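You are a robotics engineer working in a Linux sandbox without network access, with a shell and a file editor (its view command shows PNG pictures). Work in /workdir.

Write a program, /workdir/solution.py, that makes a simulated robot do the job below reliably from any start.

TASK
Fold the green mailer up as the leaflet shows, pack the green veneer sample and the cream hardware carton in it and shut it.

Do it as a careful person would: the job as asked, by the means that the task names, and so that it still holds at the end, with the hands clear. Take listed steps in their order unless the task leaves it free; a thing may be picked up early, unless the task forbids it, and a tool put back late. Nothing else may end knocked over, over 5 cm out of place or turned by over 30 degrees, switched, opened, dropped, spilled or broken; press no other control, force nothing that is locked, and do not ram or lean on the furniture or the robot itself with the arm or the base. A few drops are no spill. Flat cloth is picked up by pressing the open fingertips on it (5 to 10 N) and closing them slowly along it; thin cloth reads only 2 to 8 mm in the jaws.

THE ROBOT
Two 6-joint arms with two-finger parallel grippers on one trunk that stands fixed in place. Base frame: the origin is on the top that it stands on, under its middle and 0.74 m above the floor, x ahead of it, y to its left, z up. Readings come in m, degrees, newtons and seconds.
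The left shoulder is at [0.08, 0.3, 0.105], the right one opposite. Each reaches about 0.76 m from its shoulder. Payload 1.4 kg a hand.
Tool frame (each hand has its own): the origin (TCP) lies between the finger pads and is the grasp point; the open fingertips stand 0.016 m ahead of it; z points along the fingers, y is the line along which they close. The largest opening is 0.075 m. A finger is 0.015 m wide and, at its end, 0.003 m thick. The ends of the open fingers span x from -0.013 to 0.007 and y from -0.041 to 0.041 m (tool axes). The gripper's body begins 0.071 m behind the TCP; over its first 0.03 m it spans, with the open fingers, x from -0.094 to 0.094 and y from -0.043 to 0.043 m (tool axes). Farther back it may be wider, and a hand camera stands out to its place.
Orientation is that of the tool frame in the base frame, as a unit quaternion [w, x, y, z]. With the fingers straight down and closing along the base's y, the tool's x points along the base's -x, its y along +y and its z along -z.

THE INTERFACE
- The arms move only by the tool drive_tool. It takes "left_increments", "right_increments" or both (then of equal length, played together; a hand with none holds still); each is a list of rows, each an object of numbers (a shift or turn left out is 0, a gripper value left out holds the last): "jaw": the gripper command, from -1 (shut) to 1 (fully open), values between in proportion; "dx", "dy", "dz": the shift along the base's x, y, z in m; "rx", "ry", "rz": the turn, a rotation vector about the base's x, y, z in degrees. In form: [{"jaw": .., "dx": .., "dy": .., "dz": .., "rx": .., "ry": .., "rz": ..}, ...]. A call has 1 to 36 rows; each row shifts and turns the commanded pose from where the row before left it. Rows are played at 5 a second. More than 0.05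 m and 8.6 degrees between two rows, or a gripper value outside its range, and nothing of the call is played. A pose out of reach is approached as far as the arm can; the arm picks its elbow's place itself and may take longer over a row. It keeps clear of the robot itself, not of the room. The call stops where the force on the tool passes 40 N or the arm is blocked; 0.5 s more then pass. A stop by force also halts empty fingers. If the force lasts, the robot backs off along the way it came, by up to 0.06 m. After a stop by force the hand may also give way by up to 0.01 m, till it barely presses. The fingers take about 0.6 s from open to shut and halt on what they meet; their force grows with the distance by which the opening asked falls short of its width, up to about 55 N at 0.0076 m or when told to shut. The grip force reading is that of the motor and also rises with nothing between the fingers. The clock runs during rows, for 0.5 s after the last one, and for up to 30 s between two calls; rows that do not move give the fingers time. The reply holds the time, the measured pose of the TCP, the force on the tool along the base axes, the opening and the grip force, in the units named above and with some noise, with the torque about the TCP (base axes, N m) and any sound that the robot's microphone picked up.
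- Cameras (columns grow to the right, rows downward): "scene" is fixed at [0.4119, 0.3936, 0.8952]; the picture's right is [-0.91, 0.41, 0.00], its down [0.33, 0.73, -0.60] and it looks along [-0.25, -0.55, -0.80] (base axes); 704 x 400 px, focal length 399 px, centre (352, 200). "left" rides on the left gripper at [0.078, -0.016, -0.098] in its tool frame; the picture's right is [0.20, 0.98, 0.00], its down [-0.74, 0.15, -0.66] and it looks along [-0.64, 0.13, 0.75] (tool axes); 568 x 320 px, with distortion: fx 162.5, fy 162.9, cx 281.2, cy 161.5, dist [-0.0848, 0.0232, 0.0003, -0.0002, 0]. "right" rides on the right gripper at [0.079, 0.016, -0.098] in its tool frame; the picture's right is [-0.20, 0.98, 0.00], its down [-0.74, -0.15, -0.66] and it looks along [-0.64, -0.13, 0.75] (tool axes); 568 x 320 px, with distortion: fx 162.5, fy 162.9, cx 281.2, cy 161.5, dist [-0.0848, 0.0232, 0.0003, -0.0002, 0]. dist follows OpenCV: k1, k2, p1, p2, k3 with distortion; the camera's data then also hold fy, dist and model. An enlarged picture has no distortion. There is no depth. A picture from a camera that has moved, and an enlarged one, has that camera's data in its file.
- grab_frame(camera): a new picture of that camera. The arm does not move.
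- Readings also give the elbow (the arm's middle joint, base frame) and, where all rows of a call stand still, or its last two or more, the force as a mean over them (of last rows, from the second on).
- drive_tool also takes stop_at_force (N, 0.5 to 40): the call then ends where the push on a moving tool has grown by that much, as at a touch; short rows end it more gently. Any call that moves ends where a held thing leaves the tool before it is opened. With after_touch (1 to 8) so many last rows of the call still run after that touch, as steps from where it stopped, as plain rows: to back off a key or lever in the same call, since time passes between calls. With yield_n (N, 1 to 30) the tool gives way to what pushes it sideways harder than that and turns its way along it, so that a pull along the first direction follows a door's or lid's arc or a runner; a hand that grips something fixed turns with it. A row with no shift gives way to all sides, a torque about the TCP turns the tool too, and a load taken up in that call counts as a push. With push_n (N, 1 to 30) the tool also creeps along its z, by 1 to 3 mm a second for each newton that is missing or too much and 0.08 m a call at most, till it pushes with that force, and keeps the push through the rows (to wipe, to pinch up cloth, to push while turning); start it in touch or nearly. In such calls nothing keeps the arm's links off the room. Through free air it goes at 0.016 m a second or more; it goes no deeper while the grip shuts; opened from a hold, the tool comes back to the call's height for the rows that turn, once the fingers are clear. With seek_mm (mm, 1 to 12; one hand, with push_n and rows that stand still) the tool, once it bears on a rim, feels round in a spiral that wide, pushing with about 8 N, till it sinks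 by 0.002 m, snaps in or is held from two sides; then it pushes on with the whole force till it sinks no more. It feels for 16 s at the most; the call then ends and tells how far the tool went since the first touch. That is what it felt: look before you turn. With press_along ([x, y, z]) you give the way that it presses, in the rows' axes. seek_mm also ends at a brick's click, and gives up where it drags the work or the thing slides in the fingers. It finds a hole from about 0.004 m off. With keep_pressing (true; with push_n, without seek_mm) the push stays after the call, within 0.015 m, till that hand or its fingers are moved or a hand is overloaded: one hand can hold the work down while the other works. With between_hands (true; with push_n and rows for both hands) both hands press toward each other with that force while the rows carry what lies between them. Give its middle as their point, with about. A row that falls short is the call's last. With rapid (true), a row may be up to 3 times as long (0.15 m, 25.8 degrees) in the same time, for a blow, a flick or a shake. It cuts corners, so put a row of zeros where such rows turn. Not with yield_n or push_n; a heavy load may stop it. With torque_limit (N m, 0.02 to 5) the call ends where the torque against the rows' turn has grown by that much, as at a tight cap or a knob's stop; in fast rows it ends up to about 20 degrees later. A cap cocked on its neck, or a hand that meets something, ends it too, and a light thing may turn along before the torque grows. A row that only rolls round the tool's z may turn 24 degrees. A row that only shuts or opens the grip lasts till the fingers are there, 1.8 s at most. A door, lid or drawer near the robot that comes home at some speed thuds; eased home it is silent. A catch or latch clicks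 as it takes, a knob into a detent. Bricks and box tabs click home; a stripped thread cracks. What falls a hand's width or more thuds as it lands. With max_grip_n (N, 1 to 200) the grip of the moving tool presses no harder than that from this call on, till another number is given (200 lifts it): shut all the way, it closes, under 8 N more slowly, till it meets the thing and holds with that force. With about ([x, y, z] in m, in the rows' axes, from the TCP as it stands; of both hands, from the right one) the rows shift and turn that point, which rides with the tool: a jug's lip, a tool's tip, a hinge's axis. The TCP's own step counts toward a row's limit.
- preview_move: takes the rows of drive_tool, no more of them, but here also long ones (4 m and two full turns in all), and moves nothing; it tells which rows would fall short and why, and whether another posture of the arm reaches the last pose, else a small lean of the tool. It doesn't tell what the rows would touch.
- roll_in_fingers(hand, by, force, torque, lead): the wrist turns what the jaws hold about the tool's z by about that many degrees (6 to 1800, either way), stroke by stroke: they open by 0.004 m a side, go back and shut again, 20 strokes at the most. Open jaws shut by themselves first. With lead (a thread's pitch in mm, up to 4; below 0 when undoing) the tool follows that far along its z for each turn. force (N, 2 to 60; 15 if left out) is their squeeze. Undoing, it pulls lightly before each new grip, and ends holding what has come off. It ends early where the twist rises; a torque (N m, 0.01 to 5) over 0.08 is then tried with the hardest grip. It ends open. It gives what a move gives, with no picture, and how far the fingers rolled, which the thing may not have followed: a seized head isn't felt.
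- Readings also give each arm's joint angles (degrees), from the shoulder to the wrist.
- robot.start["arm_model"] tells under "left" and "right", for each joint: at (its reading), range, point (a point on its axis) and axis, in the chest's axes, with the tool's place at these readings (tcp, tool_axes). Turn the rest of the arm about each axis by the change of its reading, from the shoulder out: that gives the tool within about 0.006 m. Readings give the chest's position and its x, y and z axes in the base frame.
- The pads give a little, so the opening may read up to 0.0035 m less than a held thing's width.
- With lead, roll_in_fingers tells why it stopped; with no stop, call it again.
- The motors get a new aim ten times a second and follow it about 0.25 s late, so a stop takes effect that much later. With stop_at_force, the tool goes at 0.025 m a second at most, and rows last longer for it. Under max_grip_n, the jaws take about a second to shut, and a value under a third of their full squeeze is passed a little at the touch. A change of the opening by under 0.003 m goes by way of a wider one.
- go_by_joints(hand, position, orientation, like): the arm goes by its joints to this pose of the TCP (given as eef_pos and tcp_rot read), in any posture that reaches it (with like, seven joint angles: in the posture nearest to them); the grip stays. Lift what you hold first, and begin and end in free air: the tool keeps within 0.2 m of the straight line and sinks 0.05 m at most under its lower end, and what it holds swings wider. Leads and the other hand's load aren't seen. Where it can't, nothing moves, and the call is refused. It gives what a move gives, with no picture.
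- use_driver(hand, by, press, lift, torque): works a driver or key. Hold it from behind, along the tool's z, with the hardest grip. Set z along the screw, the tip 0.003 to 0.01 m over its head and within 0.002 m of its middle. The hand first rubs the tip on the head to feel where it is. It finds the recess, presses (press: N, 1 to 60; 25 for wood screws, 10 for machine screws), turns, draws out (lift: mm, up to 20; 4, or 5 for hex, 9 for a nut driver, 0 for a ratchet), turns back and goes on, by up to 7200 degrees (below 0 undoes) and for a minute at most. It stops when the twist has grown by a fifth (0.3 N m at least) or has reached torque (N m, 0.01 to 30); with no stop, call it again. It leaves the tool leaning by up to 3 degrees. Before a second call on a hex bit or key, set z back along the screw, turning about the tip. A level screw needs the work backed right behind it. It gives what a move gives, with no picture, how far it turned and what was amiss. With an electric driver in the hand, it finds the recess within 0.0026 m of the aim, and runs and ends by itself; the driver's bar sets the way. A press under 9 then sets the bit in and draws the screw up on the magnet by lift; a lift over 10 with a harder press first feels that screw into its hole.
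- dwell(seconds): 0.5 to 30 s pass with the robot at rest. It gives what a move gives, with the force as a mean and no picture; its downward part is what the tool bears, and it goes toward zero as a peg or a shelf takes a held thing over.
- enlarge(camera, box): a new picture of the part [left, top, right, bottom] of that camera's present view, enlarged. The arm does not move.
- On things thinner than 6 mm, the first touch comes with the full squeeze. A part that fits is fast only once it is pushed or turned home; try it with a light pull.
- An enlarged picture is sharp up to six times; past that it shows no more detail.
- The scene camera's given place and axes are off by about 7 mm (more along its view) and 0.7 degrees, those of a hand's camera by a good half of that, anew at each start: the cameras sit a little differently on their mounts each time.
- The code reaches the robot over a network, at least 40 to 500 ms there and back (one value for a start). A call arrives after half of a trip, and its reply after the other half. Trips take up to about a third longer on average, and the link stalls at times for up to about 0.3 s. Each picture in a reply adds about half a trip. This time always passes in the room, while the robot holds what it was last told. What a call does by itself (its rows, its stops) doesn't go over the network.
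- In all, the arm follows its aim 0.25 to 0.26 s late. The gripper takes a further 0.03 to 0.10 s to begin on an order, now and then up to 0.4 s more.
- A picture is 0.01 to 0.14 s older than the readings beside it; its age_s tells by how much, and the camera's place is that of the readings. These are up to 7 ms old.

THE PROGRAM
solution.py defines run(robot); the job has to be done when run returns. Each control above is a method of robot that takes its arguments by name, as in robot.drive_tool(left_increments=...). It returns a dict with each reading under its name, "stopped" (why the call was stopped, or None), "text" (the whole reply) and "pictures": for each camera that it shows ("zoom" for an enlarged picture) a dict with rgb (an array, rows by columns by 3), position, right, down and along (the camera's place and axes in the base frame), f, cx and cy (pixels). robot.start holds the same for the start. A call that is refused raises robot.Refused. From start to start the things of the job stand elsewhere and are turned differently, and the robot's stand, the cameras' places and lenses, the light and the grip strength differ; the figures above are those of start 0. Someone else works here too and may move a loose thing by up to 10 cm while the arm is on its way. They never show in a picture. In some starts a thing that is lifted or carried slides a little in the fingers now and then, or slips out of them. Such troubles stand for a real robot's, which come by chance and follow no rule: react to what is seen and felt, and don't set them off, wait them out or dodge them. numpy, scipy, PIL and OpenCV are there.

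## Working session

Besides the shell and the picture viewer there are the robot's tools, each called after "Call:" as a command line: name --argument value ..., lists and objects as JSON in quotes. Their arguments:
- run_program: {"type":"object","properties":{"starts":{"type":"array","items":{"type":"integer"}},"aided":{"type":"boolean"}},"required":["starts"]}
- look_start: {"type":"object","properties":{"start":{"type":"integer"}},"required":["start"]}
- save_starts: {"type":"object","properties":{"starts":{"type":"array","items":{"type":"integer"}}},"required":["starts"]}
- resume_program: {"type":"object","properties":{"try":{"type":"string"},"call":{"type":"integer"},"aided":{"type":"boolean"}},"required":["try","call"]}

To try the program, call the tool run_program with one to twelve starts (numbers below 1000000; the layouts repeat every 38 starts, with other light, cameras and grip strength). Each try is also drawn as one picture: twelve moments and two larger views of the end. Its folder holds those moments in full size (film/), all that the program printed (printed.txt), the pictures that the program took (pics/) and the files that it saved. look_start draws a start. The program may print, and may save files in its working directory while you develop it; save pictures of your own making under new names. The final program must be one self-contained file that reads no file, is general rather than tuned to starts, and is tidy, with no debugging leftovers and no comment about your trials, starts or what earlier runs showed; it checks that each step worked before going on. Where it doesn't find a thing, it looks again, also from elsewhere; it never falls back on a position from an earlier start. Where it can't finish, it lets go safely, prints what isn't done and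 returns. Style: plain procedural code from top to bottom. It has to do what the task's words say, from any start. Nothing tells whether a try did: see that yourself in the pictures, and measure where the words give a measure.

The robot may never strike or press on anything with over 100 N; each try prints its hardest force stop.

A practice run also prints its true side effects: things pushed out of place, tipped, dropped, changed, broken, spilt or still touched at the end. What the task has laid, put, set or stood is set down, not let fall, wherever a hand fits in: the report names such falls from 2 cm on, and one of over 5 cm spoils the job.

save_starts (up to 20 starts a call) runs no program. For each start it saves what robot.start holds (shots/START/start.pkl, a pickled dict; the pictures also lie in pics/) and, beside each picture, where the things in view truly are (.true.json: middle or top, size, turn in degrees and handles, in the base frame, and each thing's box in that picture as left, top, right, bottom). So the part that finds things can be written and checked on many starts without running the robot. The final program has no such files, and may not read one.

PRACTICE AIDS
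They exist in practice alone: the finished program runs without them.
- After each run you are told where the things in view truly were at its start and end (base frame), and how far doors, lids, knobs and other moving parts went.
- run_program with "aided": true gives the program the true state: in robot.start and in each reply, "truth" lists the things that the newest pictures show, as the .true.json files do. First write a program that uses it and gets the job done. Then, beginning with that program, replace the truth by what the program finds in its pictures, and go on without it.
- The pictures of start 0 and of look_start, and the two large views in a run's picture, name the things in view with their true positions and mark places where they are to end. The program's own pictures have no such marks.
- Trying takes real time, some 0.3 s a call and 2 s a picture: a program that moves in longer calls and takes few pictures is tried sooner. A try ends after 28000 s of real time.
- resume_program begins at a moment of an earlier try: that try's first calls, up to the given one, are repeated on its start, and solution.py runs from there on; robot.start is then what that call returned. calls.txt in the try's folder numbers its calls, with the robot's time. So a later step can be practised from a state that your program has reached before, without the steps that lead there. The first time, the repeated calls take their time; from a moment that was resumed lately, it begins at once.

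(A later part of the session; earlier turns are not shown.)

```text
truly, parts that move: green mailer front wall turns from 90 (shut) to 0 (open) degrees: 0 at the start, 0 to 91.2 on the way, 89.3 at the end; green mailer left front ear turns from 90 (shut) to 0 (open) degrees: -0 at the start, -0 to 107 on the way, 89.5 at the end; green mailer left outer wall turns from 90 (shut) to 0 (open) degrees: -0 at the start, -0 to 91.9 on the way, 89.6 at the end; green mailer right front ear turns from 90 (shut) to 0 (open) degrees: -0 at the start, -1.5 to 89.5 on the way, 89.5 at the end; green mailer left wall top turns from 90 (shut) to 0 (open) degrees: 0 at the start, -0.1 to 98.3 on the way, 93 at the end; green mailer left inner wall turns from 90 (shut) to 0 (open) degrees: 0 at the start, -0.1 to 109 on the way, 86.3 at the end; green mailer right outer wall turns from 90 (shut) to 0 (open) degrees: -0 at the start, -0 to 89.8 on the way, 89.6 at the end; green mailer back wall turns from 90 (shut) to 0 (open) degrees: -0 at the start, -0.1 to 91.3 on the way, 91 at the end
Put in: the veneer sample is not in the jaws.
The mailer is folded, packed and shut.

start 303: the program ran to its end; ended at 1339 s after 553 calls; force stops 0; side effects: none; picture: runs/093_start303/film.png
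truly, at the start (base frame, m): green mailer middle [0.236, -0.37, 0.002], turned -35.0 degrees; green veneer sample middle [0.214, -0.043, 0.008], turned 22.0 degrees; green mailer inside top [0.238, -0.367, 0.003], turned -35.0 degrees; cream hardware carton middle [0.568, -0.326, 0.009], turned -171.0 degrees; green mailer right front ear middle [0.284, -0.509, 0.002], turned to -0.0 degrees (shut 90.0, open 0.0); green mailer front wall middle [0.186, -0.441, 0.002], turned to 0.0 degrees (shut 90.0, open 0.0); green mailer right outer wall middle [0.341, -0.445, 0.002], turned to -0.0 degrees (shut 90.0, open 0.0); green mailer right wall top middle [0.369, -0.464, 0.002], turned to 0.0 degrees (shut 90.0, open 0.0); green mailer right inner wall middle [0.396, -0.483, 0.002], turned to 0.0 degrees (shut 90.0, open 0.0); green mailer left front ear middle [0.089, -0.37, 0.002], turned to -0.0 degrees (shut 90.0, open 0.0); green mailer right back ear middle [0.383, -0.369, 0.002], turned to 0.0 degrees (shut 90.0, open 0.0); green mailer left outer wall middle [0.131, -0.295, 0.002], turned to -0.0 degrees (shut 90.0, open 0.0); green mailer back wall middle [0.286, -0.299, 0.002], turned to -0.0 degrees (shut 90.0, open 0.0); green mailer left wall top middle [0.103, -0.276, 0.002], turned to 0.0 degrees (shut 90.0, open 0.0); green mailer left inner wall middle [0.076, -0.256, 0.002], turned to 0.0 degrees (shut 90.0, open 0.0); leaflet middle [0.566, -0.071, 0.133], turned -43.0 degrees
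truly, at the end (base frame, m): green mailer middle [0.228, -0.081, 0.002], turned -81.0 degrees; green veneer sample middle [0.223, -0.082, 0.011], turned -82.0 degrees; green mailer inside top [0.232, -0.08, 0.003], turned -81.0 degrees; cream hardware carton middle [0.228, -0.077, 0.028], turned -82.0 degrees; green mailer left wall top middle [0.214, 0.013, 0.063], turned to 82.1 degrees (shut 90.0, open 0.0); green mailer left outer wall middle [0.213, 0.017, 0.032], turned to 89.6 degrees (shut 90.0, open 0.0); green mailer left inner wall middle [0.214, 0.01, 0.033], turned to 97.1 degrees (shut 90.0, open 0.0); green mailer left lid wing middle [0.216, 0.005, 0.038], turned to 91.5 degrees (shut 90.0, open 0.0); green mailer left front ear middle [0.133, 0.01, 0.03], turned to -67.7 degrees (shut 90.0, open 0.0); green mailer right wall top middle [0.243, -0.175, 0.063], turned to 85.9 degrees (shut 90.0, open 0.0); green mailer right front ear middle [0.212, -0.18, 0.031], turned to 89.5 degrees (shut 90.0, open 0.0); green mailer right outer wall middle [0.244, -0.178, 0.032], turned to 89.6 degrees (shut 90.0, open 0.0); green mailer back wall middle [0.284, -0.072, 0.032], turned to 91.1 degrees (shut 90.0, open 0.0); green mailer right inner wall middle [0.243, -0.171, 0.033], turned to 93.4 degrees (shut 90.0, open 0.0); green mailer right lid wing middle [0.243, -0.166, 0.038], turned to 92.0 degrees (shut 90.0, open 0.0); green mailer lid middle [0.229, -0.081, 0.06], turned to 91.3 degrees (shut 90.0, open 0.0)
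truly, parts that move: green mailer right front ear turns from 90 (shut) to 0 (open) degrees: -0 at the start, -0.2 to 108.9 on the way, 89.5 at the end; green mailer front wall turns from 90 (shut) to 0 (open) degrees: 0 at the start, 0 to 91.2 on the way, 89.2 at the end; green mailer right outer wall turns from 90 (shut) to 0 (open) degrees: -0 at the start, -0 to 92.2 on the way, 89.6 at the end; green mailer right wall top turns from 90 (shut) to 0 (open) degrees: 0 at the start, -0.1 to 98 on the way, 85.9 at the end; green mailer right inner wall turns from 90 (shut) to 0 (open) degrees: 0 at the start, -0.1 to 107 on the way, 93.4 at the end; green mailer left front ear turns from 90 (shut) to 0 (open) degrees: -0 at the start, -68.7 to -0 on the way, -67.7 at the end; green mailer right back ear turns from 90 (shut) to 0 (open) degrees: 0 at the start, 0 to 95.4 on the way, 89.5 at the end; green mailer left outer wall turns from 90 (shut) to 0 (open) degrees: -0 at the start, -0 to 89.8 on the way, 89.6 at the end
Fold ear: a move was cut short.
Fold ear: a move was cut short.
Fold ear: the front wall is not in the jaws.
The mailer is folded, packed and shut.

start 304: the program ran to its end; ended at 1352 s after 588 calls; force stops 0; side effects: none; picture: runs/093_start304/film.png
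truly, at the start (base frame, m): green mailer middle [0.224, -0.156, 0.002], turned 63.0 degrees; green veneer sample middle [0.037, -0.489, 0.008], turned 52.0 degrees; green mailer inside top [0.22, -0.154, 0.003], turned 63.0 degrees; cream hardware carton middle [0.269, 0.15, 0.009], turned -154.0 degrees; green mailer front wall middle [0.301, -0.195, 0.002], turned to 0.0 degrees (shut 90.0, open 0.0); green mailer left front ear middle [0.246, -0.301, 0.002], turned to -0.0 degrees (shut 90.0, open 0.0); green mailer right front ear middle [0.354, -0.087, 0.002], turned to -0.0 degrees (shut 90.0, open 0.0); green mailer left outer wall middle [0.166, -0.271, 0.002], turned to -0.0 degrees (shut 90.0, open 0.0); green mailer left wall top middle [0.15, -0.301, 0.002], turned to 0.0 degrees (shut 90.0, open 0.0); green mailer left inner wall middle [0.136, -0.331, 0.002], turned to 0.0 degrees (shut 90.0, open 0.0); green mailer right outer wall middle [0.281, -0.04, 0.002], turned to -0.0 degrees (shut 90.0, open 0.0); green mailer right inner wall middle [0.312, 0.02, 0.002], turned to 0.0 degrees (shut 90.0, open 0.0); green mailer right wall top middle [0.297, -0.01, 0.002], turned to 0.0 degrees (shut 90.0, open 0.0); green mailer back wall middle [0.146, -0.117, 0.002], turned to -0.0 degrees (shut 90.0, open 0.0); green mailer left back ear middle [0.093, -0.225, 0.002], turned to 0.0 degrees (shut 90.0, open 0.0); green mailer right back ear middle [0.201, -0.01, 0.002], turned to 0.0 degrees (shut 90.0, open 0.0)
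truly, at the end (base frame, m): green mailer middle [0.169, 0.024, 0.002], turned -105.0 degrees; green veneer sample middle [0.165, 0.034, 0.011], turned -106.0 degrees; green mailer inside top [0.173, 0.023, 0.003], turned -105.0 degrees; cream hardware carton middle [0.161, 0.031, 0.028], turned -108.0 degrees; green mailer left wall top middle [0.193, 0.116, 0.062], turned to 92.8 degrees (shut 90.0, open 0.0); green mailer left front ear middle [0.162, 0.124, 0.031], turned to 89.5 degrees (shut 90.0, open 0.0); green mailer left outer wall middle [0.194, 0.119, 0.032], turned to 89.6 degrees (shut 90.0, open 0.0); green mailer left inner wall middle [0.192, 0.112, 0.032], turned to 86.5 degrees (shut 90.0, open 0.0); green mailer left lid wing middle [0.192, 0.107, 0.038], turned to 92.3 degrees (shut 90.0, open 0.0); green mailer right wall top middle [0.145, -0.069, 0.062], turned to 92.6 degrees (shut 90.0, open 0.0); green mailer right outer wall middle [0.144, -0.072, 0.032], turned to 89.6 degrees (shut 90.0, open 0.0); green mailer right inner wall middle [0.146, -0.065, 0.032], turned to 86.7 degrees (shut 90.0, open 0.0); green mailer right lid wing middle [0.148, -0.06, 0.038], turned to 91.7 degrees (shut 90.0, open 0.0); green mailer lid middle [0.17, 0.023, 0.06], turned to 91.8 degrees (shut 90.0, open 0.0); green mailer right front ear middle [0.114, -0.061, 0.031], turned to 89.5 degrees (shut 90.0, open 0.0); green mailer front wall middle [0.114, 0.038, 0.032], turned to 89.6 degrees (shut 90.0, open 0.0)
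truly, parts that move: green mailer front wall turns from 90 (shut) to 0 (open) degrees: 0 at the start, 0 to 91.2 on the way, 89.6 at the end; green mailer left front ear turns from 90 (shut) to 0 (open) degrees: -0 at the start, -0.2 to 92.9 on the way, 89.5 at the end; green mailer right front ear turns from 90 (shut) to 0 (open) degrees: -0 at the start, -0.8 to 89.5 on the way, 89.5 at the end; green mailer left outer wall turns from 90 (shut) to 0 (open) degrees: -0 at the start, -0 to 90.7 on the way, 89.6 at the end; green mailer left wall top turns from 90 (shut) to 0 (open) degrees: 0 at the start, 0 to 98.5 on the way, 92.8 at the end; green mailer left inner wall turns from 90 (shut) to 0 (open) degrees: 0 at the start, 0 to 107.9 on the way, 86.5 at the end; green mailer right outer wall turns from 90 (shut) to 0 (open) degrees: -0 at the start, -0 to 89.9 on the way, 89.6 at the end; green mailer right inner wall turns from 90 (shut) to 0 (open) degrees: 0 at the start, -0.1 to 106 on the way, 86.7 at the end
The mailer is folded, packed and shut.

start 305: the program ran to its end; ended at 1219 s after 480 calls; force stops 0; side effects: none; picture: runs/093_start305/film.png
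truly, at the start (base frame, m): green mailer middle [0.195, -0.099, 0.002], turned 83.0 degrees; green veneer sample middle [0.081, -0.494, 0.008], turned 94.0 degrees; green mailer inside top [0.191, -0.098, 0.003], turned 83.0 degrees; cream hardware carton middle [0.093, 0.128, 0.009], turned 59.0 degrees; green mailer left front ear middle [0.265, -0.229, 0.002], turned to -0.0 degrees (shut 90.0, open 0.0); green mailer front wall middle [0.281, -0.11, 0.002], turned to 0.0 degrees (shut 90.0, open 0.0); green mailer left wall top middle [0.175, -0.26, 0.002], turned to 0.0 degrees (shut 90.0, open 0.0); green mailer left inner wall middle [0.17, -0.293, 0.002], turned to 0.0 degrees (shut 90.0, open 0.0); green mailer left outer wall middle [0.179, -0.227, 0.002], turned to -0.0 degrees (shut 90.0, open 0.0); green mailer right inner wall middle [0.22, 0.096, 0.002], turned to 0.0 degrees (shut 90.0, open 0.0); green mailer right wall top middle [0.216, 0.063, 0.002], turned to 0.0 degrees (shut 90.0, open 0.0); green mailer right front ear middle [0.295, 0.009, 0.002], turned to -0.0 degrees (shut 90.0, open 0.0); green mailer left back ear middle [0.095, -0.207, 0.002], turned to 0.0 degrees (shut 90.0, open 0.0); green mailer right outer wall middle [0.212, 0.029, 0.002], turned to -0.0 degrees (shut 90.0, open 0.0); green mailer back wall middle [0.109, -0.088, 0.002], turned to -0.0 degrees (shut 90.0, open 0.0); green mailer right back ear middle [0.125, 0.031, 0.002], turned to 0.0 degrees (shut 90.0, open 0.0)
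truly, at the end (base frame, m): green mailer middle [0.204, -0.009, 0.002], turned -104.0 degrees; green veneer sample middle [0.207, -0.004, 0.011], turned -105.0 degrees; green mailer inside top [0.208, -0.01, 0.003], turned -104.0 degrees; cream hardware carton middle [0.203, -0.007, 0.028], turned 75.0 degrees; green mailer right wall top middle [0.181, -0.101, 0.062], turned to 92.8 degrees (shut 90.0, open 0.0); green mailer left wall top middle [0.227, 0.084, 0.062], turned to 93.1 degrees (shut 90.0, open 0.0); green mailer left front ear middle [0.196, 0.091, 0.031], turned to 89.5 degrees (shut 90.0, open 0.0); green mailer left outer wall middle [0.228, 0.087, 0.032], turned to 89.6 degrees (shut 90.0, open 0.0); green mailer right outer wall middle [0.181, -0.104, 0.032], turned to 89.6 degrees (shut 90.0, open 0.0); green mailer left inner wall middle [0.226, 0.08, 0.032], turned to 86.2 degrees (shut 90.0, open 0.0); green mailer right inner wall middle [0.182, -0.097, 0.032], turned to 86.5 degrees (shut 90.0, open 0.0); green mailer left lid wing middle [0.226, 0.075, 0.038], turned to 91.8 degrees (shut 90.0, open 0.0); green mailer right lid wing middle [0.185, -0.093, 0.038], turned to 92.8 degrees (shut 90.0, open 0.0)
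truly, parts that move: green mailer left front ear turns from 90 (shut) to 0 (open) degrees: -0 at the start, -0.1 to 108.1 on the way, 89.5 at the end; green mailer front wall turns from 90 (shut) to 0 (open) degrees: 0 at the start, 0 to 91.2 on the way, 90.2 at the end; green mailer left wall top turns from 90 (shut) to 0 (open) degrees: 0 at the start, -0.1 to 98.4 on the way, 93.1 at the end; green mailer left inner wall turns from 90 (shut) to 0 (open) degrees: 0 at the start, -0.1 to 108.3 on the way, 86.2 at the end; green mailer left outer wall turns from 90 (shut) to 0 (open) degrees: -0 at the start, -0 to 92.1 on the way, 89.6 at the end; green mailer right inner wall turns from 90 (shut) to 0 (open) degrees: 0 at the start, -0.1 to 109.3 on the way, 86.5 at the end; green mailer right wall top turns from 90 (shut) to 0 (open) degrees: 0 at the start, -0.1 to 95 on the way, 92.8 at the end; green mailer right front ear turns from 90 (shut) to 0 (open) degrees: -0 at the start, -0.3 to 89.8 on the way, 89.5 at the end
Put aside: the hardware carton is not in the jaws.
The mailer is folded, packed and shut.

start 306: the program ran to its end; ended at 1118 s after 459 calls; force stops 0; side effects: none; picture: runs/093_start306/film.png
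truly, at the start (base frame, m): green mailer middle [0.264, 0.195, 0.002], turned 115.0 degrees; green veneer sample middle [0.274, -0.167, 0.008], turned -130.0 degrees; green mailer inside top [0.261, 0.193, 0.003], turned 115.0 degrees; cream hardware carton middle [0.192, 0.609, 0.009], turned -129.0 degrees; green mailer front wall middle [0.343, 0.231, 0.002], turned to 0.0 degrees (shut 90.0, open 0.0); green mailer right front ear middle [0.291, 0.34, 0.002], turned to -0.0 degrees (shut 90.0, open 0.0); green mailer left front ear middle [0.393, 0.122, 0.002], turned to -0.0 degrees (shut 90.0, open 0.0); green mailer right outer wall middle [0.21, 0.312, 0.002], turned to -0.0 degrees (shut 90.0, open 0.0); green mailer right wall top middle [0.196, 0.342, 0.002], turned to 0.0 degrees (shut 90.0, open 0.0); green mailer right inner wall middle [0.181, 0.372, 0.002], turned to 0.0 degrees (shut 90.0, open 0.0); green mailer left outer wall middle [0.319, 0.078, 0.002], turned to -0.0 degrees (shut 90.0, open 0.0); green mailer back wall middle [0.185, 0.158, 0.002], turned to -0.0 degrees (shut 90.0, open 0.0); green mailer left wall top middle [0.333, 0.047, 0.002], turned to 0.0 degrees (shut 90.0, open 0.0); green mailer right back ear middle [0.136, 0.267, 0.002], turned to 0.0 degrees (shut 90.0, open 0.0); green mailer left inner wall middle [0.347, 0.017, 0.002], turned to 0.0 degrees (shut 90.0, open 0.0); green mailer left back ear middle [0.237, 0.05, 0.002], turned to 0.0 degrees (shut 90.0, open 0.0)
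truly, at the end (base frame, m): green mailer middle [0.257, 0.015, 0.002], turned -73.0 degrees; green veneer sample middle [0.256, 0.016, 0.011], turned 106.0 degrees; green mailer inside top [0.26, 0.016, 0.003], turned -73.0 degrees; cream hardware carton middle [0.257, 0.016, 0.028], turned 106.0 degrees; green mailer left lid wing middle [0.279, 0.135, 0.118], turned to 21.0 degrees (shut 90.0, open 0.0); green mailer left wall top middle [0.229, 0.106, 0.062], turned to 93.5 degrees (shut 90.0, open 0.0); green mailer left outer wall middle [0.228, 0.109, 0.032], turned to 89.5 degrees (shut 90.0, open 0.0); green mailer left inner wall middle [0.23, 0.102, 0.032], turned to 85.8 degrees (shut 90.0, open 0.0); green mailer left front ear middle [0.198, 0.096, 0.032], turned to 89.5 degrees (shut 90.0, open 0.0); green mailer right wall top middle [0.284, -0.076, 0.062], turned to 93.4 degrees (shut 90.0, open 0.0); green mailer tuck flap middle [0.324, 0.035, 0.199], turned to 0.6 degrees (shut 90.0, open 0.0); green mailer right lid wing middle [0.35, -0.071, 0.118], turned to 0.9 degrees (shut 90.0, open 0.0); green mailer right outer wall middle [0.285, -0.079, 0.032], turned to 89.5 degrees (shut 90.0, open 0.0); green mailer lid middle [0.318, 0.034, 0.117], turned to -1.0 degrees (shut 90.0, open 0.0); green mailer right inner wall middle [0.283, -0.073, 0.032], turned to 86.0 degrees (shut 90.0, open 0.0); green mailer right back ear middle [0.316, -0.067, 0.032], turned to 89.5 degrees (shut 90.0, open 0.0)
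truly, parts that move: green mailer front wall turns from 90 (shut) to 0 (open) degrees: 0 at the start, 0 to 90.2 on the way, 87.6 at the end; green mailer right front ear turns from 90 (shut) to 0 (open) degrees: -0 at the start, -0 to 89.8 on the way, 89.5 at the end; green mailer left front ear turns from 90 (shut) to 0 (open) degrees: -0 at the start, -0 to 108.8 on the way, 89.5 at the end; green mailer right outer wall turns from 90 (shut) to 0 (open) degrees: -0 at the start, -0 to 90.3 on the way, 89.5 at the end; green mailer right wall top turns from 90 (shut) to 0 (open) degrees: 0 at the start, -0.3 to 95 on the way, 93.4 at the end; green mailer right inner wall turns from 90 (shut) to 0 (open) degrees: 0 at the start, -0.2 to 109.8 on the way, 86 at the end; green mailer left outer wall turns from 90 (shut) to 0 (open) degrees: -0 at the start, -0 to 92.2 on the way, 89.5 at the end; green mailer back wall turns from 90 (shut) to 0 (open) degrees: -0 at the start, -0.1 to 87 on the way, 86.4 at the end
Stopped because the wing- panel is not folded: the mailer is not shut.

start 307: the program ran to its end; ended at 702 s after 306 calls; force stops 0; side effects: none; picture: runs/093_start307/film.png
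truly, at the start (base frame, m): green mailer middle [0.244, -0.379, 0.002], turned -10.0 degrees; green veneer sample middle [0.132, 0.093, 0.008], turned -126.0 degrees; green mailer inside top [0.245, -0.375, 0.003], turned -10.0 degrees; cream hardware carton middle [0.575, -0.309, 0.009], turned -67.0 degrees; green mailer front wall middle [0.229, -0.464, 0.002], turned to 0.0 degrees (shut 90.0, open 0.0); green mailer left front ear middle [0.112, -0.442, 0.002], turned to -0.0 degrees (shut 90.0, open 0.0); green mailer right front ear middle [0.348, -0.484, 0.002], turned to -0.0 degrees (shut 90.0, open 0.0); green mailer left outer wall middle [0.117, -0.356, 0.002], turned to -0.0 degrees (shut 90.0, open 0.0); green mailer right outer wall middle [0.371, -0.401, 0.002], turned to -0.0 degrees (shut 90.0, open 0.0); green mailer left wall top middle [0.084, -0.351, 0.002], turned to 0.0 degrees (shut 90.0, open 0.0); leaflet middle [0.492, -0.003, 0.133], turned -45.0 degrees; green mailer right wall top middle [0.405, -0.407, 0.002], turned to 0.0 degrees (shut 90.0, open 0.0); green mailer left inner wall middle [0.051, -0.345, 0.002], turned to 0.0 degrees (shut 90.0, open 0.0); green mailer right inner wall middle [0.438, -0.413, 0.002], turned to 0.0 degrees (shut 90.0, open 0.0); green mailer back wall middle [0.259, -0.293, 0.002], turned to -0.0 degrees (shut 90.0, open 0.0); green mailer left back ear middle [0.141, -0.274, 0.002], turned to 0.0 degrees (shut 90.0, open 0.0)
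truly, at the end (base frame, m): green mailer middle [0.306, -0.315, 0.002], turned -133.0 degrees; green veneer sample middle [0.196, 0.329, 0.008], turned -89.0 degrees; green mailer inside top [0.309, -0.318, 0.003], turned -133.0 degrees; cream hardware carton middle [0.628, -0.353, 0.009], turned 1.0 degrees; green mailer right front ear middle [0.171, -0.353, 0.025], turned to -0.1 degrees (shut 90.0, open 0.0); green mailer right wall top middle [0.196, -0.435, 0.002], turned to -0.1 degrees (shut 90.0, open 0.0); green mailer right outer wall middle [0.219, -0.41, 0.002], turned to 0.1 degrees (shut 90.0, open 0.0); green mailer right back ear middle [0.285, -0.458, 0.017], turned to 0.2 degrees (shut 90.0, open 0.0); green mailer right inner wall middle [0.173, -0.459, 0.002], turned to -0.1 degrees (shut 90.0, open 0.0); green mailer right lid wing middle [0.347, -0.502, 0.062], turned to 0.2 degrees (shut 90.0, open 0.0); green mailer front wall middle [0.252, -0.265, 0.026], turned to 53.5 degrees (shut 90.0, open 0.0); green mailer back wall middle [0.367, -0.371, 0.017], turned to 31.3 degrees (shut 90.0, open 0.0); green mailer lid middle [0.421, -0.421, 0.061], turned to -0.7 degrees (shut 90.0, open 0.0); green mailer tuck flap middle [0.473, -0.469, 0.103], turned to -0.0 degrees (shut 90.0, open 0.0); green mailer left lid wing middle [0.493, -0.34, 0.066], turned to 12.9 degrees (shut 90.0, open 0.0); green mailer left front ear middle [0.333, -0.177, 0.025], turned to -1.5 degrees (shut 90.0, open 0.0)
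truly, parts that move: green mailer front wall turns from 90 (shut) to 0 (open) degrees: 0 at the start, 0 to 86.7 on the way, 53.5 at the end; green mailer left front ear turns from 90 (shut) to 0 (open) degrees: -0 at the start, -1.6 to -0 on the way, -1.5 at the end; green mailer right front ear turns from 90 (shut) to 0 (open) degrees: -0 at the start, -0.2 to -0 on the way, -0.1 at the end; green mailer left outer wall turns from 90 (shut) to 0 (open) degrees: -0 at the start, -0 to 0.6 on the way, 0.3 at the end; green mailer right outer wall turns from 90 (shut) to 0 (open) degrees: -0 at the start, -0 to 1.3 on the way, 0.1 at the end; green mailer left wall top turns from 90 (shut) to 0 (open) degrees: 0 at the start, 0 to 0 on the way, -0 at the end; green mailer right wall top turns from 90 (shut) to 0 (open) degrees: 0 at the start, -0.1 to 0 on the way, -0.1 at the end; green mailer left inner wall turns from 90 (shut) to 0 (open) degrees: 0 at the start, 0 to 0 on the way, -0 at the end
Overfold back wall: a move was cut short.
Overfold back wall: a move was cut short.
Overfold back wall: a move was cut short.
Overfold back wall: a move was cut short.
Overfold back wall: a move was cut short.
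Stopped because the back panel is not folded: the mailer is not folded up or packed or shut.

start 308: the program ran to its end; ended at 1249 s after 482 calls; force stops 0; side effects: none; picture: runs/093_start308/film.png
truly, at the start (base frame, m): green mailer middle [0.228, -0.221, 0.002], turned 127.0 degrees; green veneer sample middle [0.059, -0.673, 0.008], turned 70.0 degrees; green mailer inside top [0.225, -0.224, 0.003], turned 127.0 degrees; cream hardware carton middle [0.199, 0.119, 0.009], turned 112.0 degrees; green mailer left front ear middle [0.369, -0.265, 0.002], turned to -0.0 degrees (shut 90.0, open 0.0); green mailer left wall top middle [0.327, -0.351, 0.002], turned to 0.0 degrees (shut 90.0, open 0.0); green mailer left outer wall middle [0.306, -0.324, 0.002], turned to -0.0 degrees (shut 90.0, open 0.0); green mailer left inner wall middle [0.347, -0.377, 0.002], turned to 0.0 degrees (shut 90.0, open 0.0); green mailer front wall middle [0.297, -0.169, 0.002], turned to 0.0 degrees (shut 90.0, open 0.0); green mailer left back ear middle [0.232, -0.369, 0.002], turned to 0.0 degrees (shut 90.0, open 0.0); green mailer back wall middle [0.158, -0.274, 0.002], turned to -0.0 degrees (shut 90.0, open 0.0); green mailer left lid wing middle [0.157, -0.414, 0.002], turned to 0.0 degrees (shut 90.0, open 0.0); green mailer right front ear middle [0.223, -0.074, 0.002], turned to -0.0 degrees (shut 90.0, open 0.0); green mailer right outer wall middle [0.149, -0.119, 0.002], turned to -0.0 degrees (shut 90.0, open 0.0); green mailer lid middle [0.091, -0.326, 0.002], turned to -0.0 degrees (shut 90.0, open 0.0); green mailer right back ear middle [0.087, -0.178, 0.002], turned to 0.0 degrees (shut 90.0, open 0.0)
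truly, at the end (base frame, m): green mailer middle [0.241, -0.001, 0.002], turned -85.0 degrees; green veneer sample middle [0.24, 0.002, 0.011], turned -83.0 degrees; green mailer inside top [0.245, -0.001, 0.003], turned -85.0 degrees; cream hardware carton middle [0.241, -0.002, 0.028], turned 95.0 degrees; green mailer left wall top middle [0.233, 0.094, 0.063], turned to 88.1 degrees (shut 90.0, open 0.0); green mailer left outer wall middle [0.233, 0.097, 0.032], turned to 89.6 degrees (shut 90.0, open 0.0); green mailer left inner wall middle [0.233, 0.09, 0.033], turned to 91.3 degrees (shut 90.0, open 0.0); green mailer left lid wing middle [0.235, 0.085, 0.038], turned to 91.4 degrees (shut 90.0, open 0.0); green mailer right wall top middle [0.25, -0.096, 0.063], turned to 87.2 degrees (shut 90.0, open 0.0); green mailer right front ear middle [0.218, -0.099, 0.031], turned to 89.5 degrees (shut 90.0, open 0.0); green mailer right outer wall middle [0.25, -0.099, 0.032], turned to 89.6 degrees (shut 90.0, open 0.0); green mailer right inner wall middle [0.25, -0.092, 0.033], turned to 92.1 degrees (shut 90.0, open 0.0); green mailer right lid wing middle [0.25, -0.087, 0.038], turned to 92.4 degrees (shut 90.0, open 0.0); green mailer right back ear middle [0.281, -0.093, 0.03], turned to 89.5 degrees (shut 90.0, open 0.0); green mailer lid middle [0.242, -0.001, 0.06], turned to 91.5 degrees (shut 90.0, open 0.0); green mailer back wall middle [0.297, 0.004, 0.032], turned to 91.0 degrees (shut 90.0, open 0.0)
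truly, parts that move: green mailer left front ear turns from 90 (shut) to 0 (open) degrees: -0 at the start, -0.3 to 100.4 on the way, 89.5 at the end; green mailer left wall top turns from 90 (shut) to 0 (open) degrees: 0 at the start, -0.1 to 96.2 on the way, 88.1 at the end; green mailer left outer wall turns from 90 (shut) to 0 (open) degrees: -0 at the start, -0 to 91.3 on the way, 89.6 at the end; green mailer left inner wall turns from 90 (shut) to 0 (open) degrees: 0 at the start, 0 to 107.4 on the way, 91.3 at the end; green mailer front wall turns from 90 (shut) to 0 (open) degrees: 0 at the start, 0 to 91.2 on the way, 89.4 at the end; green mailer left back ear turns from 90 (shut) to 0 (open) degrees: 0 at the start, 0 to 96 on the way, 89.5 at the end; green mailer back wall turns from 90 (shut) to 0 (open) degrees: -0 at the start, -0.1 to 91.3 on the way, 91 at the end; green mailer left lid wing turns from 90 (shut) to 0 (open) degrees: 0 at the start, 0 to 172 on the way, 91.4 at the end
Put in: the load has slipped out of the jaws.
The mailer is folded, packed and shut.

start 309: the program ran to its end; ended at 1375 s after 569 calls; force stops 0; side effects: none; picture: runs/093_start309/film.png
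truly, at the start (base frame, m): green mailer middle [0.226, -0.077, 0.002], turned 98.0 degrees; green veneer sample middle [0.245, -0.503, 0.008], turned -52.0 degrees; green mailer inside top [0.222, -0.078, 0.003], turned 98.0 degrees; cream hardware carton middle [0.066, 0.125, 0.009], turned -150.0 degrees; green mailer right front ear middle [0.294, 0.054, 0.002], turned to -0.0 degrees (shut 90.0, open 0.0); green mailer right inner wall middle [0.199, 0.117, 0.002], turned to 0.0 degrees (shut 90.0, open 0.0); green mailer right wall top middle [0.203, 0.084, 0.002], turned to 0.0 degrees (shut 90.0, open 0.0); green mailer right outer wall middle [0.208, 0.051, 0.002], turned to -0.0 degrees (shut 90.0, open 0.0); green mailer left inner wall middle [0.253, -0.271, 0.002], turned to 0.0 degrees (shut 90.0, open 0.0); green mailer front wall middle [0.312, -0.065, 0.002], turned to 0.0 degrees (shut 90.0, open 0.0); green mailer right back ear middle [0.124, 0.03, 0.002], turned to 0.0 degrees (shut 90.0, open 0.0); green mailer left wall top middle [0.249, -0.238, 0.002], turned to 0.0 degrees (shut 90.0, open 0.0); green mailer left back ear middle [0.158, -0.208, 0.002], turned to 0.0 degrees (shut 90.0, open 0.0); green mailer left outer wall middle [0.244, -0.205, 0.002], turned to -0.0 degrees (shut 90.0, open 0.0); green mailer left lid wing middle [0.07, -0.21, 0.002], turned to 0.0 degrees (shut 90.0, open 0.0)
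truly, at the end (base frame, m): green mailer left wall top middle [0.279, 0.09, 0.063], turned to 88.8 degrees (shut 90.0, open 0.0); green mailer left outer wall middle [0.28, 0.093, 0.032], turned to 89.6 degrees (shut 90.0, open 0.0); green mailer left inner wall middle [0.278, 0.086, 0.033], turned to 90.5 degrees (shut 90.0, open 0.0); green mailer left lid wing middle [0.277, 0.081, 0.038], turned to 92.1 degrees (shut 90.0, open 0.0); green mailer right wall top middle [0.211, -0.088, 0.063], turned to 85.1 degrees (shut 90.0, open 0.0); green mailer right outer wall middle [0.21, -0.091, 0.032], turned to 89.6 degrees (shut 90.0, open 0.0); green mailer right inner wall middle [0.213, -0.084, 0.033], turned to 94.2 degrees (shut 90.0, open 0.0); green mailer right lid wing middle [0.215, -0.079, 0.038], turned to 92.8 degrees (shut 90.0, open 0.0); green mailer front wall middle [0.192, 0.021, 0.032], turned to 89.2 degrees (shut 90.0, open 0.0); green mailer tuck flap middle [0.195, 0.02, 0.031], turned to 88.2 degrees (shut 90.0, open 0.0); green mailer lid middle [0.246, 0.001, 0.06], turned to 91.4 degrees (shut 90.0, open 0.0); green mailer back wall middle [0.298, -0.019, 0.032], turned to 91.1 degrees (shut 90.0, open 0.0); leaflet middle [-0.199, -0.268, 0.133], turned 90.0 degrees
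truly, parts that move: green mailer right front ear turns from 90 (shut) to 0 (open) degrees: -0 at the start, -1.4 to 89.8 on the way, 89.5 at the end; green mailer right inner wall turns from 90 (shut) to 0 (open) degrees: 0 at the start, -0.3 to 107.2 on the way, 94.2 at the end; green mailer right wall top turns from 90 (shut) to 0 (open) degrees: 0 at the start, -0.3 to 86.2 on the way, 85.1 at the end; green mailer right outer wall turns from 90 (shut) to 0 (open) degrees: -0 at the start, -0 to 90 on the way, 89.6 at the end; green mailer left inner wall turns from 90 (shut) to 0 (open) degrees: 0 at the start, 0 to 107 on the way, 90.5 at the end; green mailer front wall turns from 90 (shut) to 0 (open) degrees: 0 at the start, 0 to 91.2 on the way, 89.2 at the end; green mailer right back ear turns from 90 (shut) to 0 (open) degrees: 0 at the start, 0 to 90.4 on the way, 89.5 at the end; green mailer left wall top turns from 90 (shut) to 0 (open) degrees: 0 at the start, -0.1 to 97.6 on the way, 88.8 at the end
Raise flap: a move was cut short.
Raise flap: a move was cut short.
Raise flap: a move was cut short.
Raise flap: a move was cut short.
Put in: the veneer sample is not in the jaws.
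The mailer is folded, packed and shut.

start 310: the program ran to its end; ended at 1433 s after 567 calls; force stops 0; side effects: none; picture: runs/093_start310/film.png
truly, at the start (base frame, m): green mailer middle [0.275, -0.36, 0.002], turned -12.0 degrees; green veneer sample middle [0.165, 0.16, 0.008], turned -63.0 degrees; green mailer inside top [0.276, -0.356, 0.003], turned -12.0 degrees; cream hardware carton middle [0.555, -0.418, 0.009], turned 20.0 degrees; green mailer front wall middle [0.257, -0.445, 0.002], turned to 0.0 degrees (shut 90.0, open 0.0); green mailer left front ear middle [0.14, -0.418, 0.002], turned to -0.0 degrees (shut 90.0, open 0.0); green mailer right front ear middle [0.374, -0.469, 0.002], turned to -0.0 degrees (shut 90.0, open 0.0); green mailer left outer wall middle [0.149, -0.333, 0.002], turned to -0.0 degrees (shut 90.0, open 0.0); green mailer left wall top middle [0.116, -0.325, 0.002], turned to 0.0 degrees (shut 90.0, open 0.0); green mailer right outer wall middle [0.401, -0.388, 0.002], turned to -0.0 degrees (shut 90.0, open 0.0); green mailer left inner wall middle [0.084, -0.318, 0.002], turned to 0.0 degrees (shut 90.0, open 0.0); green mailer right wall top middle [0.434, -0.395, 0.002], turned to 0.0 degrees (shut 90.0, open 0.0); green mailer right inner wall middle [0.467, -0.402, 0.002], turned to 0.0 degrees (shut 90.0, open 0.0); green mailer back wall middle [0.294, -0.275, 0.002], turned to -0.0 degrees (shut 90.0, open 0.0); green mailer tuck flap middle [0.329, -0.112, 0.002], turned to -0.0 degrees (shut 90.0, open 0.0); green mailer left back ear middle [0.176, -0.251, 0.002], turned to 0.0 degrees (shut 90.0, open 0.0)
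truly, at the end (base frame, m): green mailer middle [0.232, -0.078, 0.002], turned -84.0 degrees; green veneer sample middle [0.232, -0.081, 0.011], turned 92.0 degrees; green mailer inside top [0.236, -0.078, 0.003], turned -84.0 degrees; cream hardware carton middle [0.229, -0.08, 0.028], turned 93.0 degrees; green mailer left wall top middle [0.223, 0.016, 0.063], turned to 85.4 degrees (shut 90.0, open 0.0); green mailer left outer wall middle [0.222, 0.02, 0.032], turned to 89.6 degrees (shut 90.0, open 0.0); green mailer left inner wall middle [0.223, 0.012, 0.033], turned to 93.9 degrees (shut 90.0, open 0.0); green mailer left lid wing middle [0.225, 0.007, 0.038], turned to 92.1 degrees (shut 90.0, open 0.0); green mailer right wall top middle [0.242, -0.173, 0.063], turned to 86.3 degrees (shut 90.0, open 0.0); green mailer right front ear middle [0.211, -0.176, 0.031], turned to 89.5 degrees (shut 90.0, open 0.0); green mailer right outer wall middle [0.242, -0.177, 0.032], turned to 89.6 degrees (shut 90.0, open 0.0); green mailer right inner wall middle [0.242, -0.169, 0.033], turned to 93.0 degrees (shut 90.0, open 0.0); green mailer right lid wing middle [0.242, -0.164, 0.038], turned to 91.7 degrees (shut 90.0, open 0.0); green mailer right back ear middle [0.273, -0.17, 0.03], turned to 89.5 degrees (shut 90.0, open 0.0); green mailer lid middle [0.233, -0.078, 0.06], turned to 91.7 degrees (shut 90.0, open 0.0); green mailer back wall middle [0.288, -0.073, 0.032], turned to 90.7 degrees (shut 90.0, open 0.0)
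truly, parts that move: green mailer front wall turns from 90 (shut) to 0 (open) degrees: 0 at the start, 0 to 91.2 on the way, 89.6 at the end; green mailer left front ear turns from 90 (shut) to 0 (open) degrees: -0 at the start, -1.8 to 89.6 on the way, 89.5 at the end; green mailer right front ear turns from 90 (shut) to 0 (open) degrees: -0 at the start, -0.1 to 108.9 on the way, 89.5 at the end; green mailer left outer wall turns from 90 (shut) to 0 (open) degrees: -0 at the start, -0 to 90 on the way, 89.6 at the end; green mailer left wall top turns from 90 (shut) to 0 (open) degrees: 0 at the start, -0.1 to 86.1 on the way, 85.4 at the end; green mailer right outer wall turns from 90 (shut) to 0 (open) degrees: -0 at the start, -0 to 92.2 on the way, 89.6 at the end; green mailer left inner wall turns from 90 (shut) to 0 (open) degrees: 0 at the start, 0 to 105.7 on the way, 93.9 at the end; green mailer right wall top turns from 90 (shut) to 0 (open) degrees: 0 at the start, -0.1 to 98.6 on the way, 86.3 at the end
Fold ear: a move was cut short.
The mailer is folded, packed and shut.

start 311: the program ran to its end; ended at 76 s after 43 calls; force stops 0; side effects: none; picture: runs/093_start311/film.png
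truly, at the start (base frame, m): green mailer middle [0.165, -0.179, 0.002], turned -14.0 degrees; green veneer sample middle [0.0, 0.168, 0.008], turned -25.0 degrees; green mailer inside top [0.166, -0.175, 0.003], turned -14.0 degrees; cream hardware carton middle [0.455, -0.31, 0.009], turned 107.0 degrees; green mailer right inner wall middle [0.355, -0.228, 0.002], turned to 0.0 degrees (shut 90.0, open 0.0); green mailer right wall top middle [0.323, -0.219, 0.002], turned to 0.0 degrees (shut 90.0, open 0.0); green mailer right outer wall middle [0.29, -0.211, 0.002], turned to -0.0 degrees (shut 90.0, open 0.0); green mailer right front ear middle [0.26, -0.292, 0.002], turned to -0.0 degrees (shut 90.0, open 0.0); green mailer tuck flap middle [0.228, 0.067, 0.002], turned to -0.0 degrees (shut 90.0, open 0.0); green mailer right back ear middle [0.303, -0.126, 0.002], turned to 0.0 degrees (shut 90.0, open 0.0); leaflet middle [0.522, -0.041, 0.133], turned -49.0 degrees; green mailer front wall middle [0.144, -0.263, 0.002], turned to 0.0 degrees (shut 90.0, open 0.0); green mailer right lid wing middle [0.314, -0.038, 0.002], turned to 0.0 degrees (shut 90.0, open 0.0); green mailer lid middle [0.208, -0.012, 0.002], turned to -0.0 degrees (shut 90.0, open 0.0); green mailer back wall middle [0.187, -0.095, 0.002], turned to -0.0 degrees (shut 90.0, open 0.0); green mailer left lid wing middle [0.102, 0.016, 0.002], turned to 0.0 degrees (shut 90.0, open 0.0)
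truly, at the end (base frame, m): green mailer middle [0.159, -0.187, 0.002], turned -17.0 degrees; green veneer sample middle [0.0, 0.168, 0.008], turned -25.0 degrees; green mailer inside top [0.16, -0.183, 0.003], turned -17.0 degrees; cream hardware carton middle [0.455, -0.31, 0.009], turned 107.0 degrees; green mailer right front ear middle [0.248, -0.304, 0.002], turned to 0.0 degrees (shut 90.0, open 0.0); green mailer tuck flap middle [0.235, 0.056, 0.002], turned to -0.0 degrees (shut 90.0, open 0.0); green mailer front wall middle [0.133, -0.269, 0.002], turned to -0.0 degrees (shut 90.0, open 0.0); green mailer right wall top middle [0.314, -0.235, 0.002], turned to 0.0 degrees (shut 90.0, open 0.0); green mailer right outer wall middle [0.282, -0.225, 0.002], turned to -0.0 degrees (shut 90.0, open 0.0); green mailer right inner wall middle [0.346, -0.245, 0.002], turned to -0.0 degrees (shut 90.0, open 0.0); green mailer right lid wing middle [0.315, -0.054, 0.002], turned to -0.0 degrees (shut 90.0, open 0.0); green mailer lid middle [0.21, -0.022, 0.002], turned to -0.0 degrees (shut 90.0, open 0.0); green mailer left lid wing middle [0.106, 0.011, 0.002], turned to 0.0 degrees (shut 90.0, open 0.0); green mailer right back ear middle [0.299, -0.141, 0.002], turned to 0.0 degrees (shut 90.0, open 0.0); green mailer left front ear middle [0.019, -0.233, 0.002], turned to 0.0 degrees (shut 90.0, open 0.0); green mailer back wall middle [0.185, -0.104, 0.002], turned to 0.0 degrees (shut 90.0, open 0.0)
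truly, parts that move: green mailer right inner wall turns from 90 (shut) to 0 (open) degrees: 0 at the start, 0 to 0 on the way, -0 at the end; green mailer right wall top turns from 90 (shut) to 0 (open) degrees: 0 at the start, 0 to 0 on the way, 0 at the end; green mailer right outer wall turns from 90 (shut) to 0 (open) degrees: -0 at the start, -0 to -0 on the way, -0 at the end; green mailer right front ear turns from 90 (shut) to 0 (open) degrees: -0 at the start, -0 to -0 on the way, 0 at the end; green mailer tuck flap turns from 90 (shut) to 0 (open) degrees: -0 at the start, -0 to -0 on the way, -0 at the end; green mailer right back ear turns from 90 (shut) to 0 (open) degrees: 0 at the start, 0 to 0 on the way, 0 at the end; green mailer front wall turns from 90 (shut) to 0 (open) degrees: 0 at the start, 0 to 0 on the way, -0 at the end; green mailer right lid wing turns from 90 (shut) to 0 (open) degrees: 0 at the start, 0 to 0 on the way, -0 at the end
Stopped because a move was cut short: the mailer is not folded up or packed or shut.
```

```bash
cd /workdir; for s in 303 306 307 309 310 311; do ./lt 93 $s | cut -c1-1100; done; ./lt 93 311 0-50 | cut -c1-900; grep "^  !" runs/093_start307/log.txt | cut -c1-240 | head -4; grep "^  !" runs/093_start309/log.txt | cut -c1-240 | head -3; grep "^  !" runs/093_start310/log.txt | cut -c1-240 | head -2;  grep "^  !" runs/093_start303/log.txt | cut -c1-240 | head -3
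```

```text
303: ! 3 the left forearm leant on something, up to 17 N | stoppe #55rafrwa drag3(4,-4) #60rafrwa #71rafrwa #77rafrwa #111rabawa #125ovbawa #153foeaf- ! 156 right hand out of reach (row 1: the arm would meet the E#158 A MOVE WAS CUT SHORT #167foeaf- ! 169 right hand out of reach (row 4: the arm would meet the E#171 A MOVE WAS CUT SHORT #180foeaf- E#182 THE FRONT WALL IS NOT IN THE JAWS #191foeab- #214foeaf+ #237foeab+ #256raflo- #277raflo+ l#282 l 0.69 #302rofiwao+ ! 353 heard: click, click #359stw- #372rosewao- ! 391 heard: click, click #395sewao- #405sewao+ #422puin #448puin #475fowiw+ #490fowiw- #515lali l#526 r 0.64 l#529 r 0.65 #539shli END#553 t1339 real2519
306: #50rafrwa #59rafrwa #65rafrwa #71rafrwa drag3(-2,-24) #76rafrwa drag3(-2,-8) #82rafrwa #88rafrwa #97rafrwa #103rafrwa #155rabawa #170ovbawa #189foeaf- #198foeab- #204foeaf+ #219foeab+ #230raflo+ #244raflo- #270rofiwao- ! 301 heard: click, click #307rosewao+ ! 321 heard: click, click #325sewao+ #331sewao- #344puin #380puin #402fowiw- #417fowiw- #425fowiw- #433fowiw- #441fowiw- E#451 THE WING- PANEL IS NOT FOLDED END#459 t1118 real2123
307: drag17(-2,-2) #84rafrwa drag3(2,-4) #91rafrwa #97rafrwa #103rafrwa #118rafrwa #162rabawa #176ovbawa ! 200 stopped in row 11 (left hand): the arm was blocked (ha E#202 A MOVE WAS CUT SHORT #213ovbawa ! 216 stopped in row 11 (left hand): the arm was blocked (ha E#218 A MOVE WAS CUT SHORT #228ovbawa ! 239 stopped in row 11 (left hand): the arm was blocked (ha E#241 A MOVE WAS CUT SHORT #251ovbawa ! 267 stopped in row 11 (left hand): the arm was blocked (ha E#269 A MOVE WAS CUT SHORT #284ovbawa ! 287 stopped in row 11 (left hand): the arm was blocked (ha E#289 A MOVE WAS CUT SHORT E#299 THE BACK PANEL IS NOT FOLDED END#306 t702 real1063
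309: #45rafrwa #55rafrwa #63rafrwa #69rafrwa #75rafrwa #133rabawa #148foeaf- #168foeab- #174foeaf+ #193foeab+ #204raflo+ #218raflo- ! 224 right hand out of reach (row 17: the arm would meet th E#226 A MOVE WAS CUT SHORT ! 230 right hand out of reach (row 3: the arm would meet the E#231 A MOVE WAS CUT SHORT ! 232 right hand out of reach (row 3: the arm would meet the E#234 A MOVE WAS CUT SHORT #239raflo- ! 240 right hand out of reach (row 13: the arm would meet th E#242 A MOVE WAS CUT SHORT ! 246 right hand out of reach (row 3: the arm would meet the E#248 A MOVE WAS CUT SHORT ! 249 right hand out of reach (row 3: the arm would meet the E#251 A MOVE WAS CUT SHORT #256raflo- ! 257 right hand out of reach (row 12: the arm would meet th E#258 A MOVE WAS CUT SHORT ! 261 right hand out of reach (row 3: the arm would meet the E#263 A MOVE WAS CUT SHORT ! 264 right hand out of reach (row 3: the arm would meet the E#266 A MOVE WAS CUT SHORT #271raflo- ! 272 right hand out of reach (row 15: the arm would meet th E#274 A MOVE WAS CUT SHORT ! 278 right hand out of reach (row 3: the arm would mee
310: #54rafrwa #66rafrwa #72rafrwa #78rafrwa #112rabawa #126ovbawa #154foeaf- ! 157 right hand out of reach (row 4: the arm would meet the E#159 A MOVE WAS CUT SHORT #170foeaf- #182foeab- #199foeaf+ #217foeab+ #239raflo- #264raflo+ #296rofiwao+ l#317 l 0.69 ! 347 heard: click, click #353stw- l#360 l 0.67 #369rosewao- ! 381 heard: click, click #385sewao- #391sewao+ #408puin #445puin #497fowiw+ #512fowiw- #532lali #553shli END#567 t1433 real2584
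311: ! 3 the left forearm leant on something, up to 15 N | stoppe ! 8 the left forearm leant on something, up to 23 N | stoppe ! 27 the left upper arm leant on something, up to 8 N ! 29 the left upper arm leant on something, up to 11 N ! 33 the left forearm leant on something, up to 34 N | stopp E#35 A MOVE WAS CUT SHORT ! 41 the left forearm leant on something, up to 27 N | stopp END#43 t76 real118
! 3 the left forearm leant on something, up to 15 N | stopped in row 3 (left hand): the arm was blocked; ! 8 the left forearm leant on something, up to 23 N | stopped in row 3 (left hand): the arm was blocked; cal#21 r 5 off [0 0 0]; ! 27 the left upper arm leant on something, up to 8 N; ! 29 the left upper arm leant on something, up to 11 N; cal#32 l 10 off [0 0 0]; ! 33 the left forearm leant on something, up to 34 N | stopped in row 9 (left hand): the arm was blocked; TROUBLE#35 a move was cut short do_job>find_mailer>rest>travel>play; state; ! 41 the left forearm leant on something, up to 27 N | stopped in row 3 (left hand): the arm was blocked; END#43 t76 real118; cpu12 go_by 14:12 drive 16:66 grab_ 11:21 enlar 2:2
  ! 106 stopped in row 4 (right hand): the held thing left the tool
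  ! 200 stopped in row 11 (left hand): the arm was blocked (hand on something outside)
  ! 216 stopped in row 11 (left hand): the arm was blocked (hand on something outside)
  ! 239 stopped in row 11 (left hand): the arm was blocked (hand on something outside)
  ! 224 right hand out of reach (row 17: the arm would meet the robot's body; short by 0.005 m and 3.0 degrees)
  ! 230 right hand out of reach (row 3: the arm would meet the robot's body; short by 0.023 m and 0.0 degrees)
  ! 232 right hand out of reach (row 3: the arm would meet the robot's body; short by 0.023 m and 0.0 degrees)
  ! 59 stopped in row 30 (right hand): the held thing left the tool
  ! 157 right hand out of reach (row 4: the arm would meet the robot's body; short by 0.013 m and 0.0 degrees)
  ! 3 the left forearm leant on something, up to 17 N | stopped in row 3 (left hand): the arm was blocked
  ! 62 stopped in row 34 (right hand): the held thing left the tool
  ! 156 right hand out of reach (row 1: the arm would meet the robot's body; short by 0.008 m and 0.0 degrees)
```

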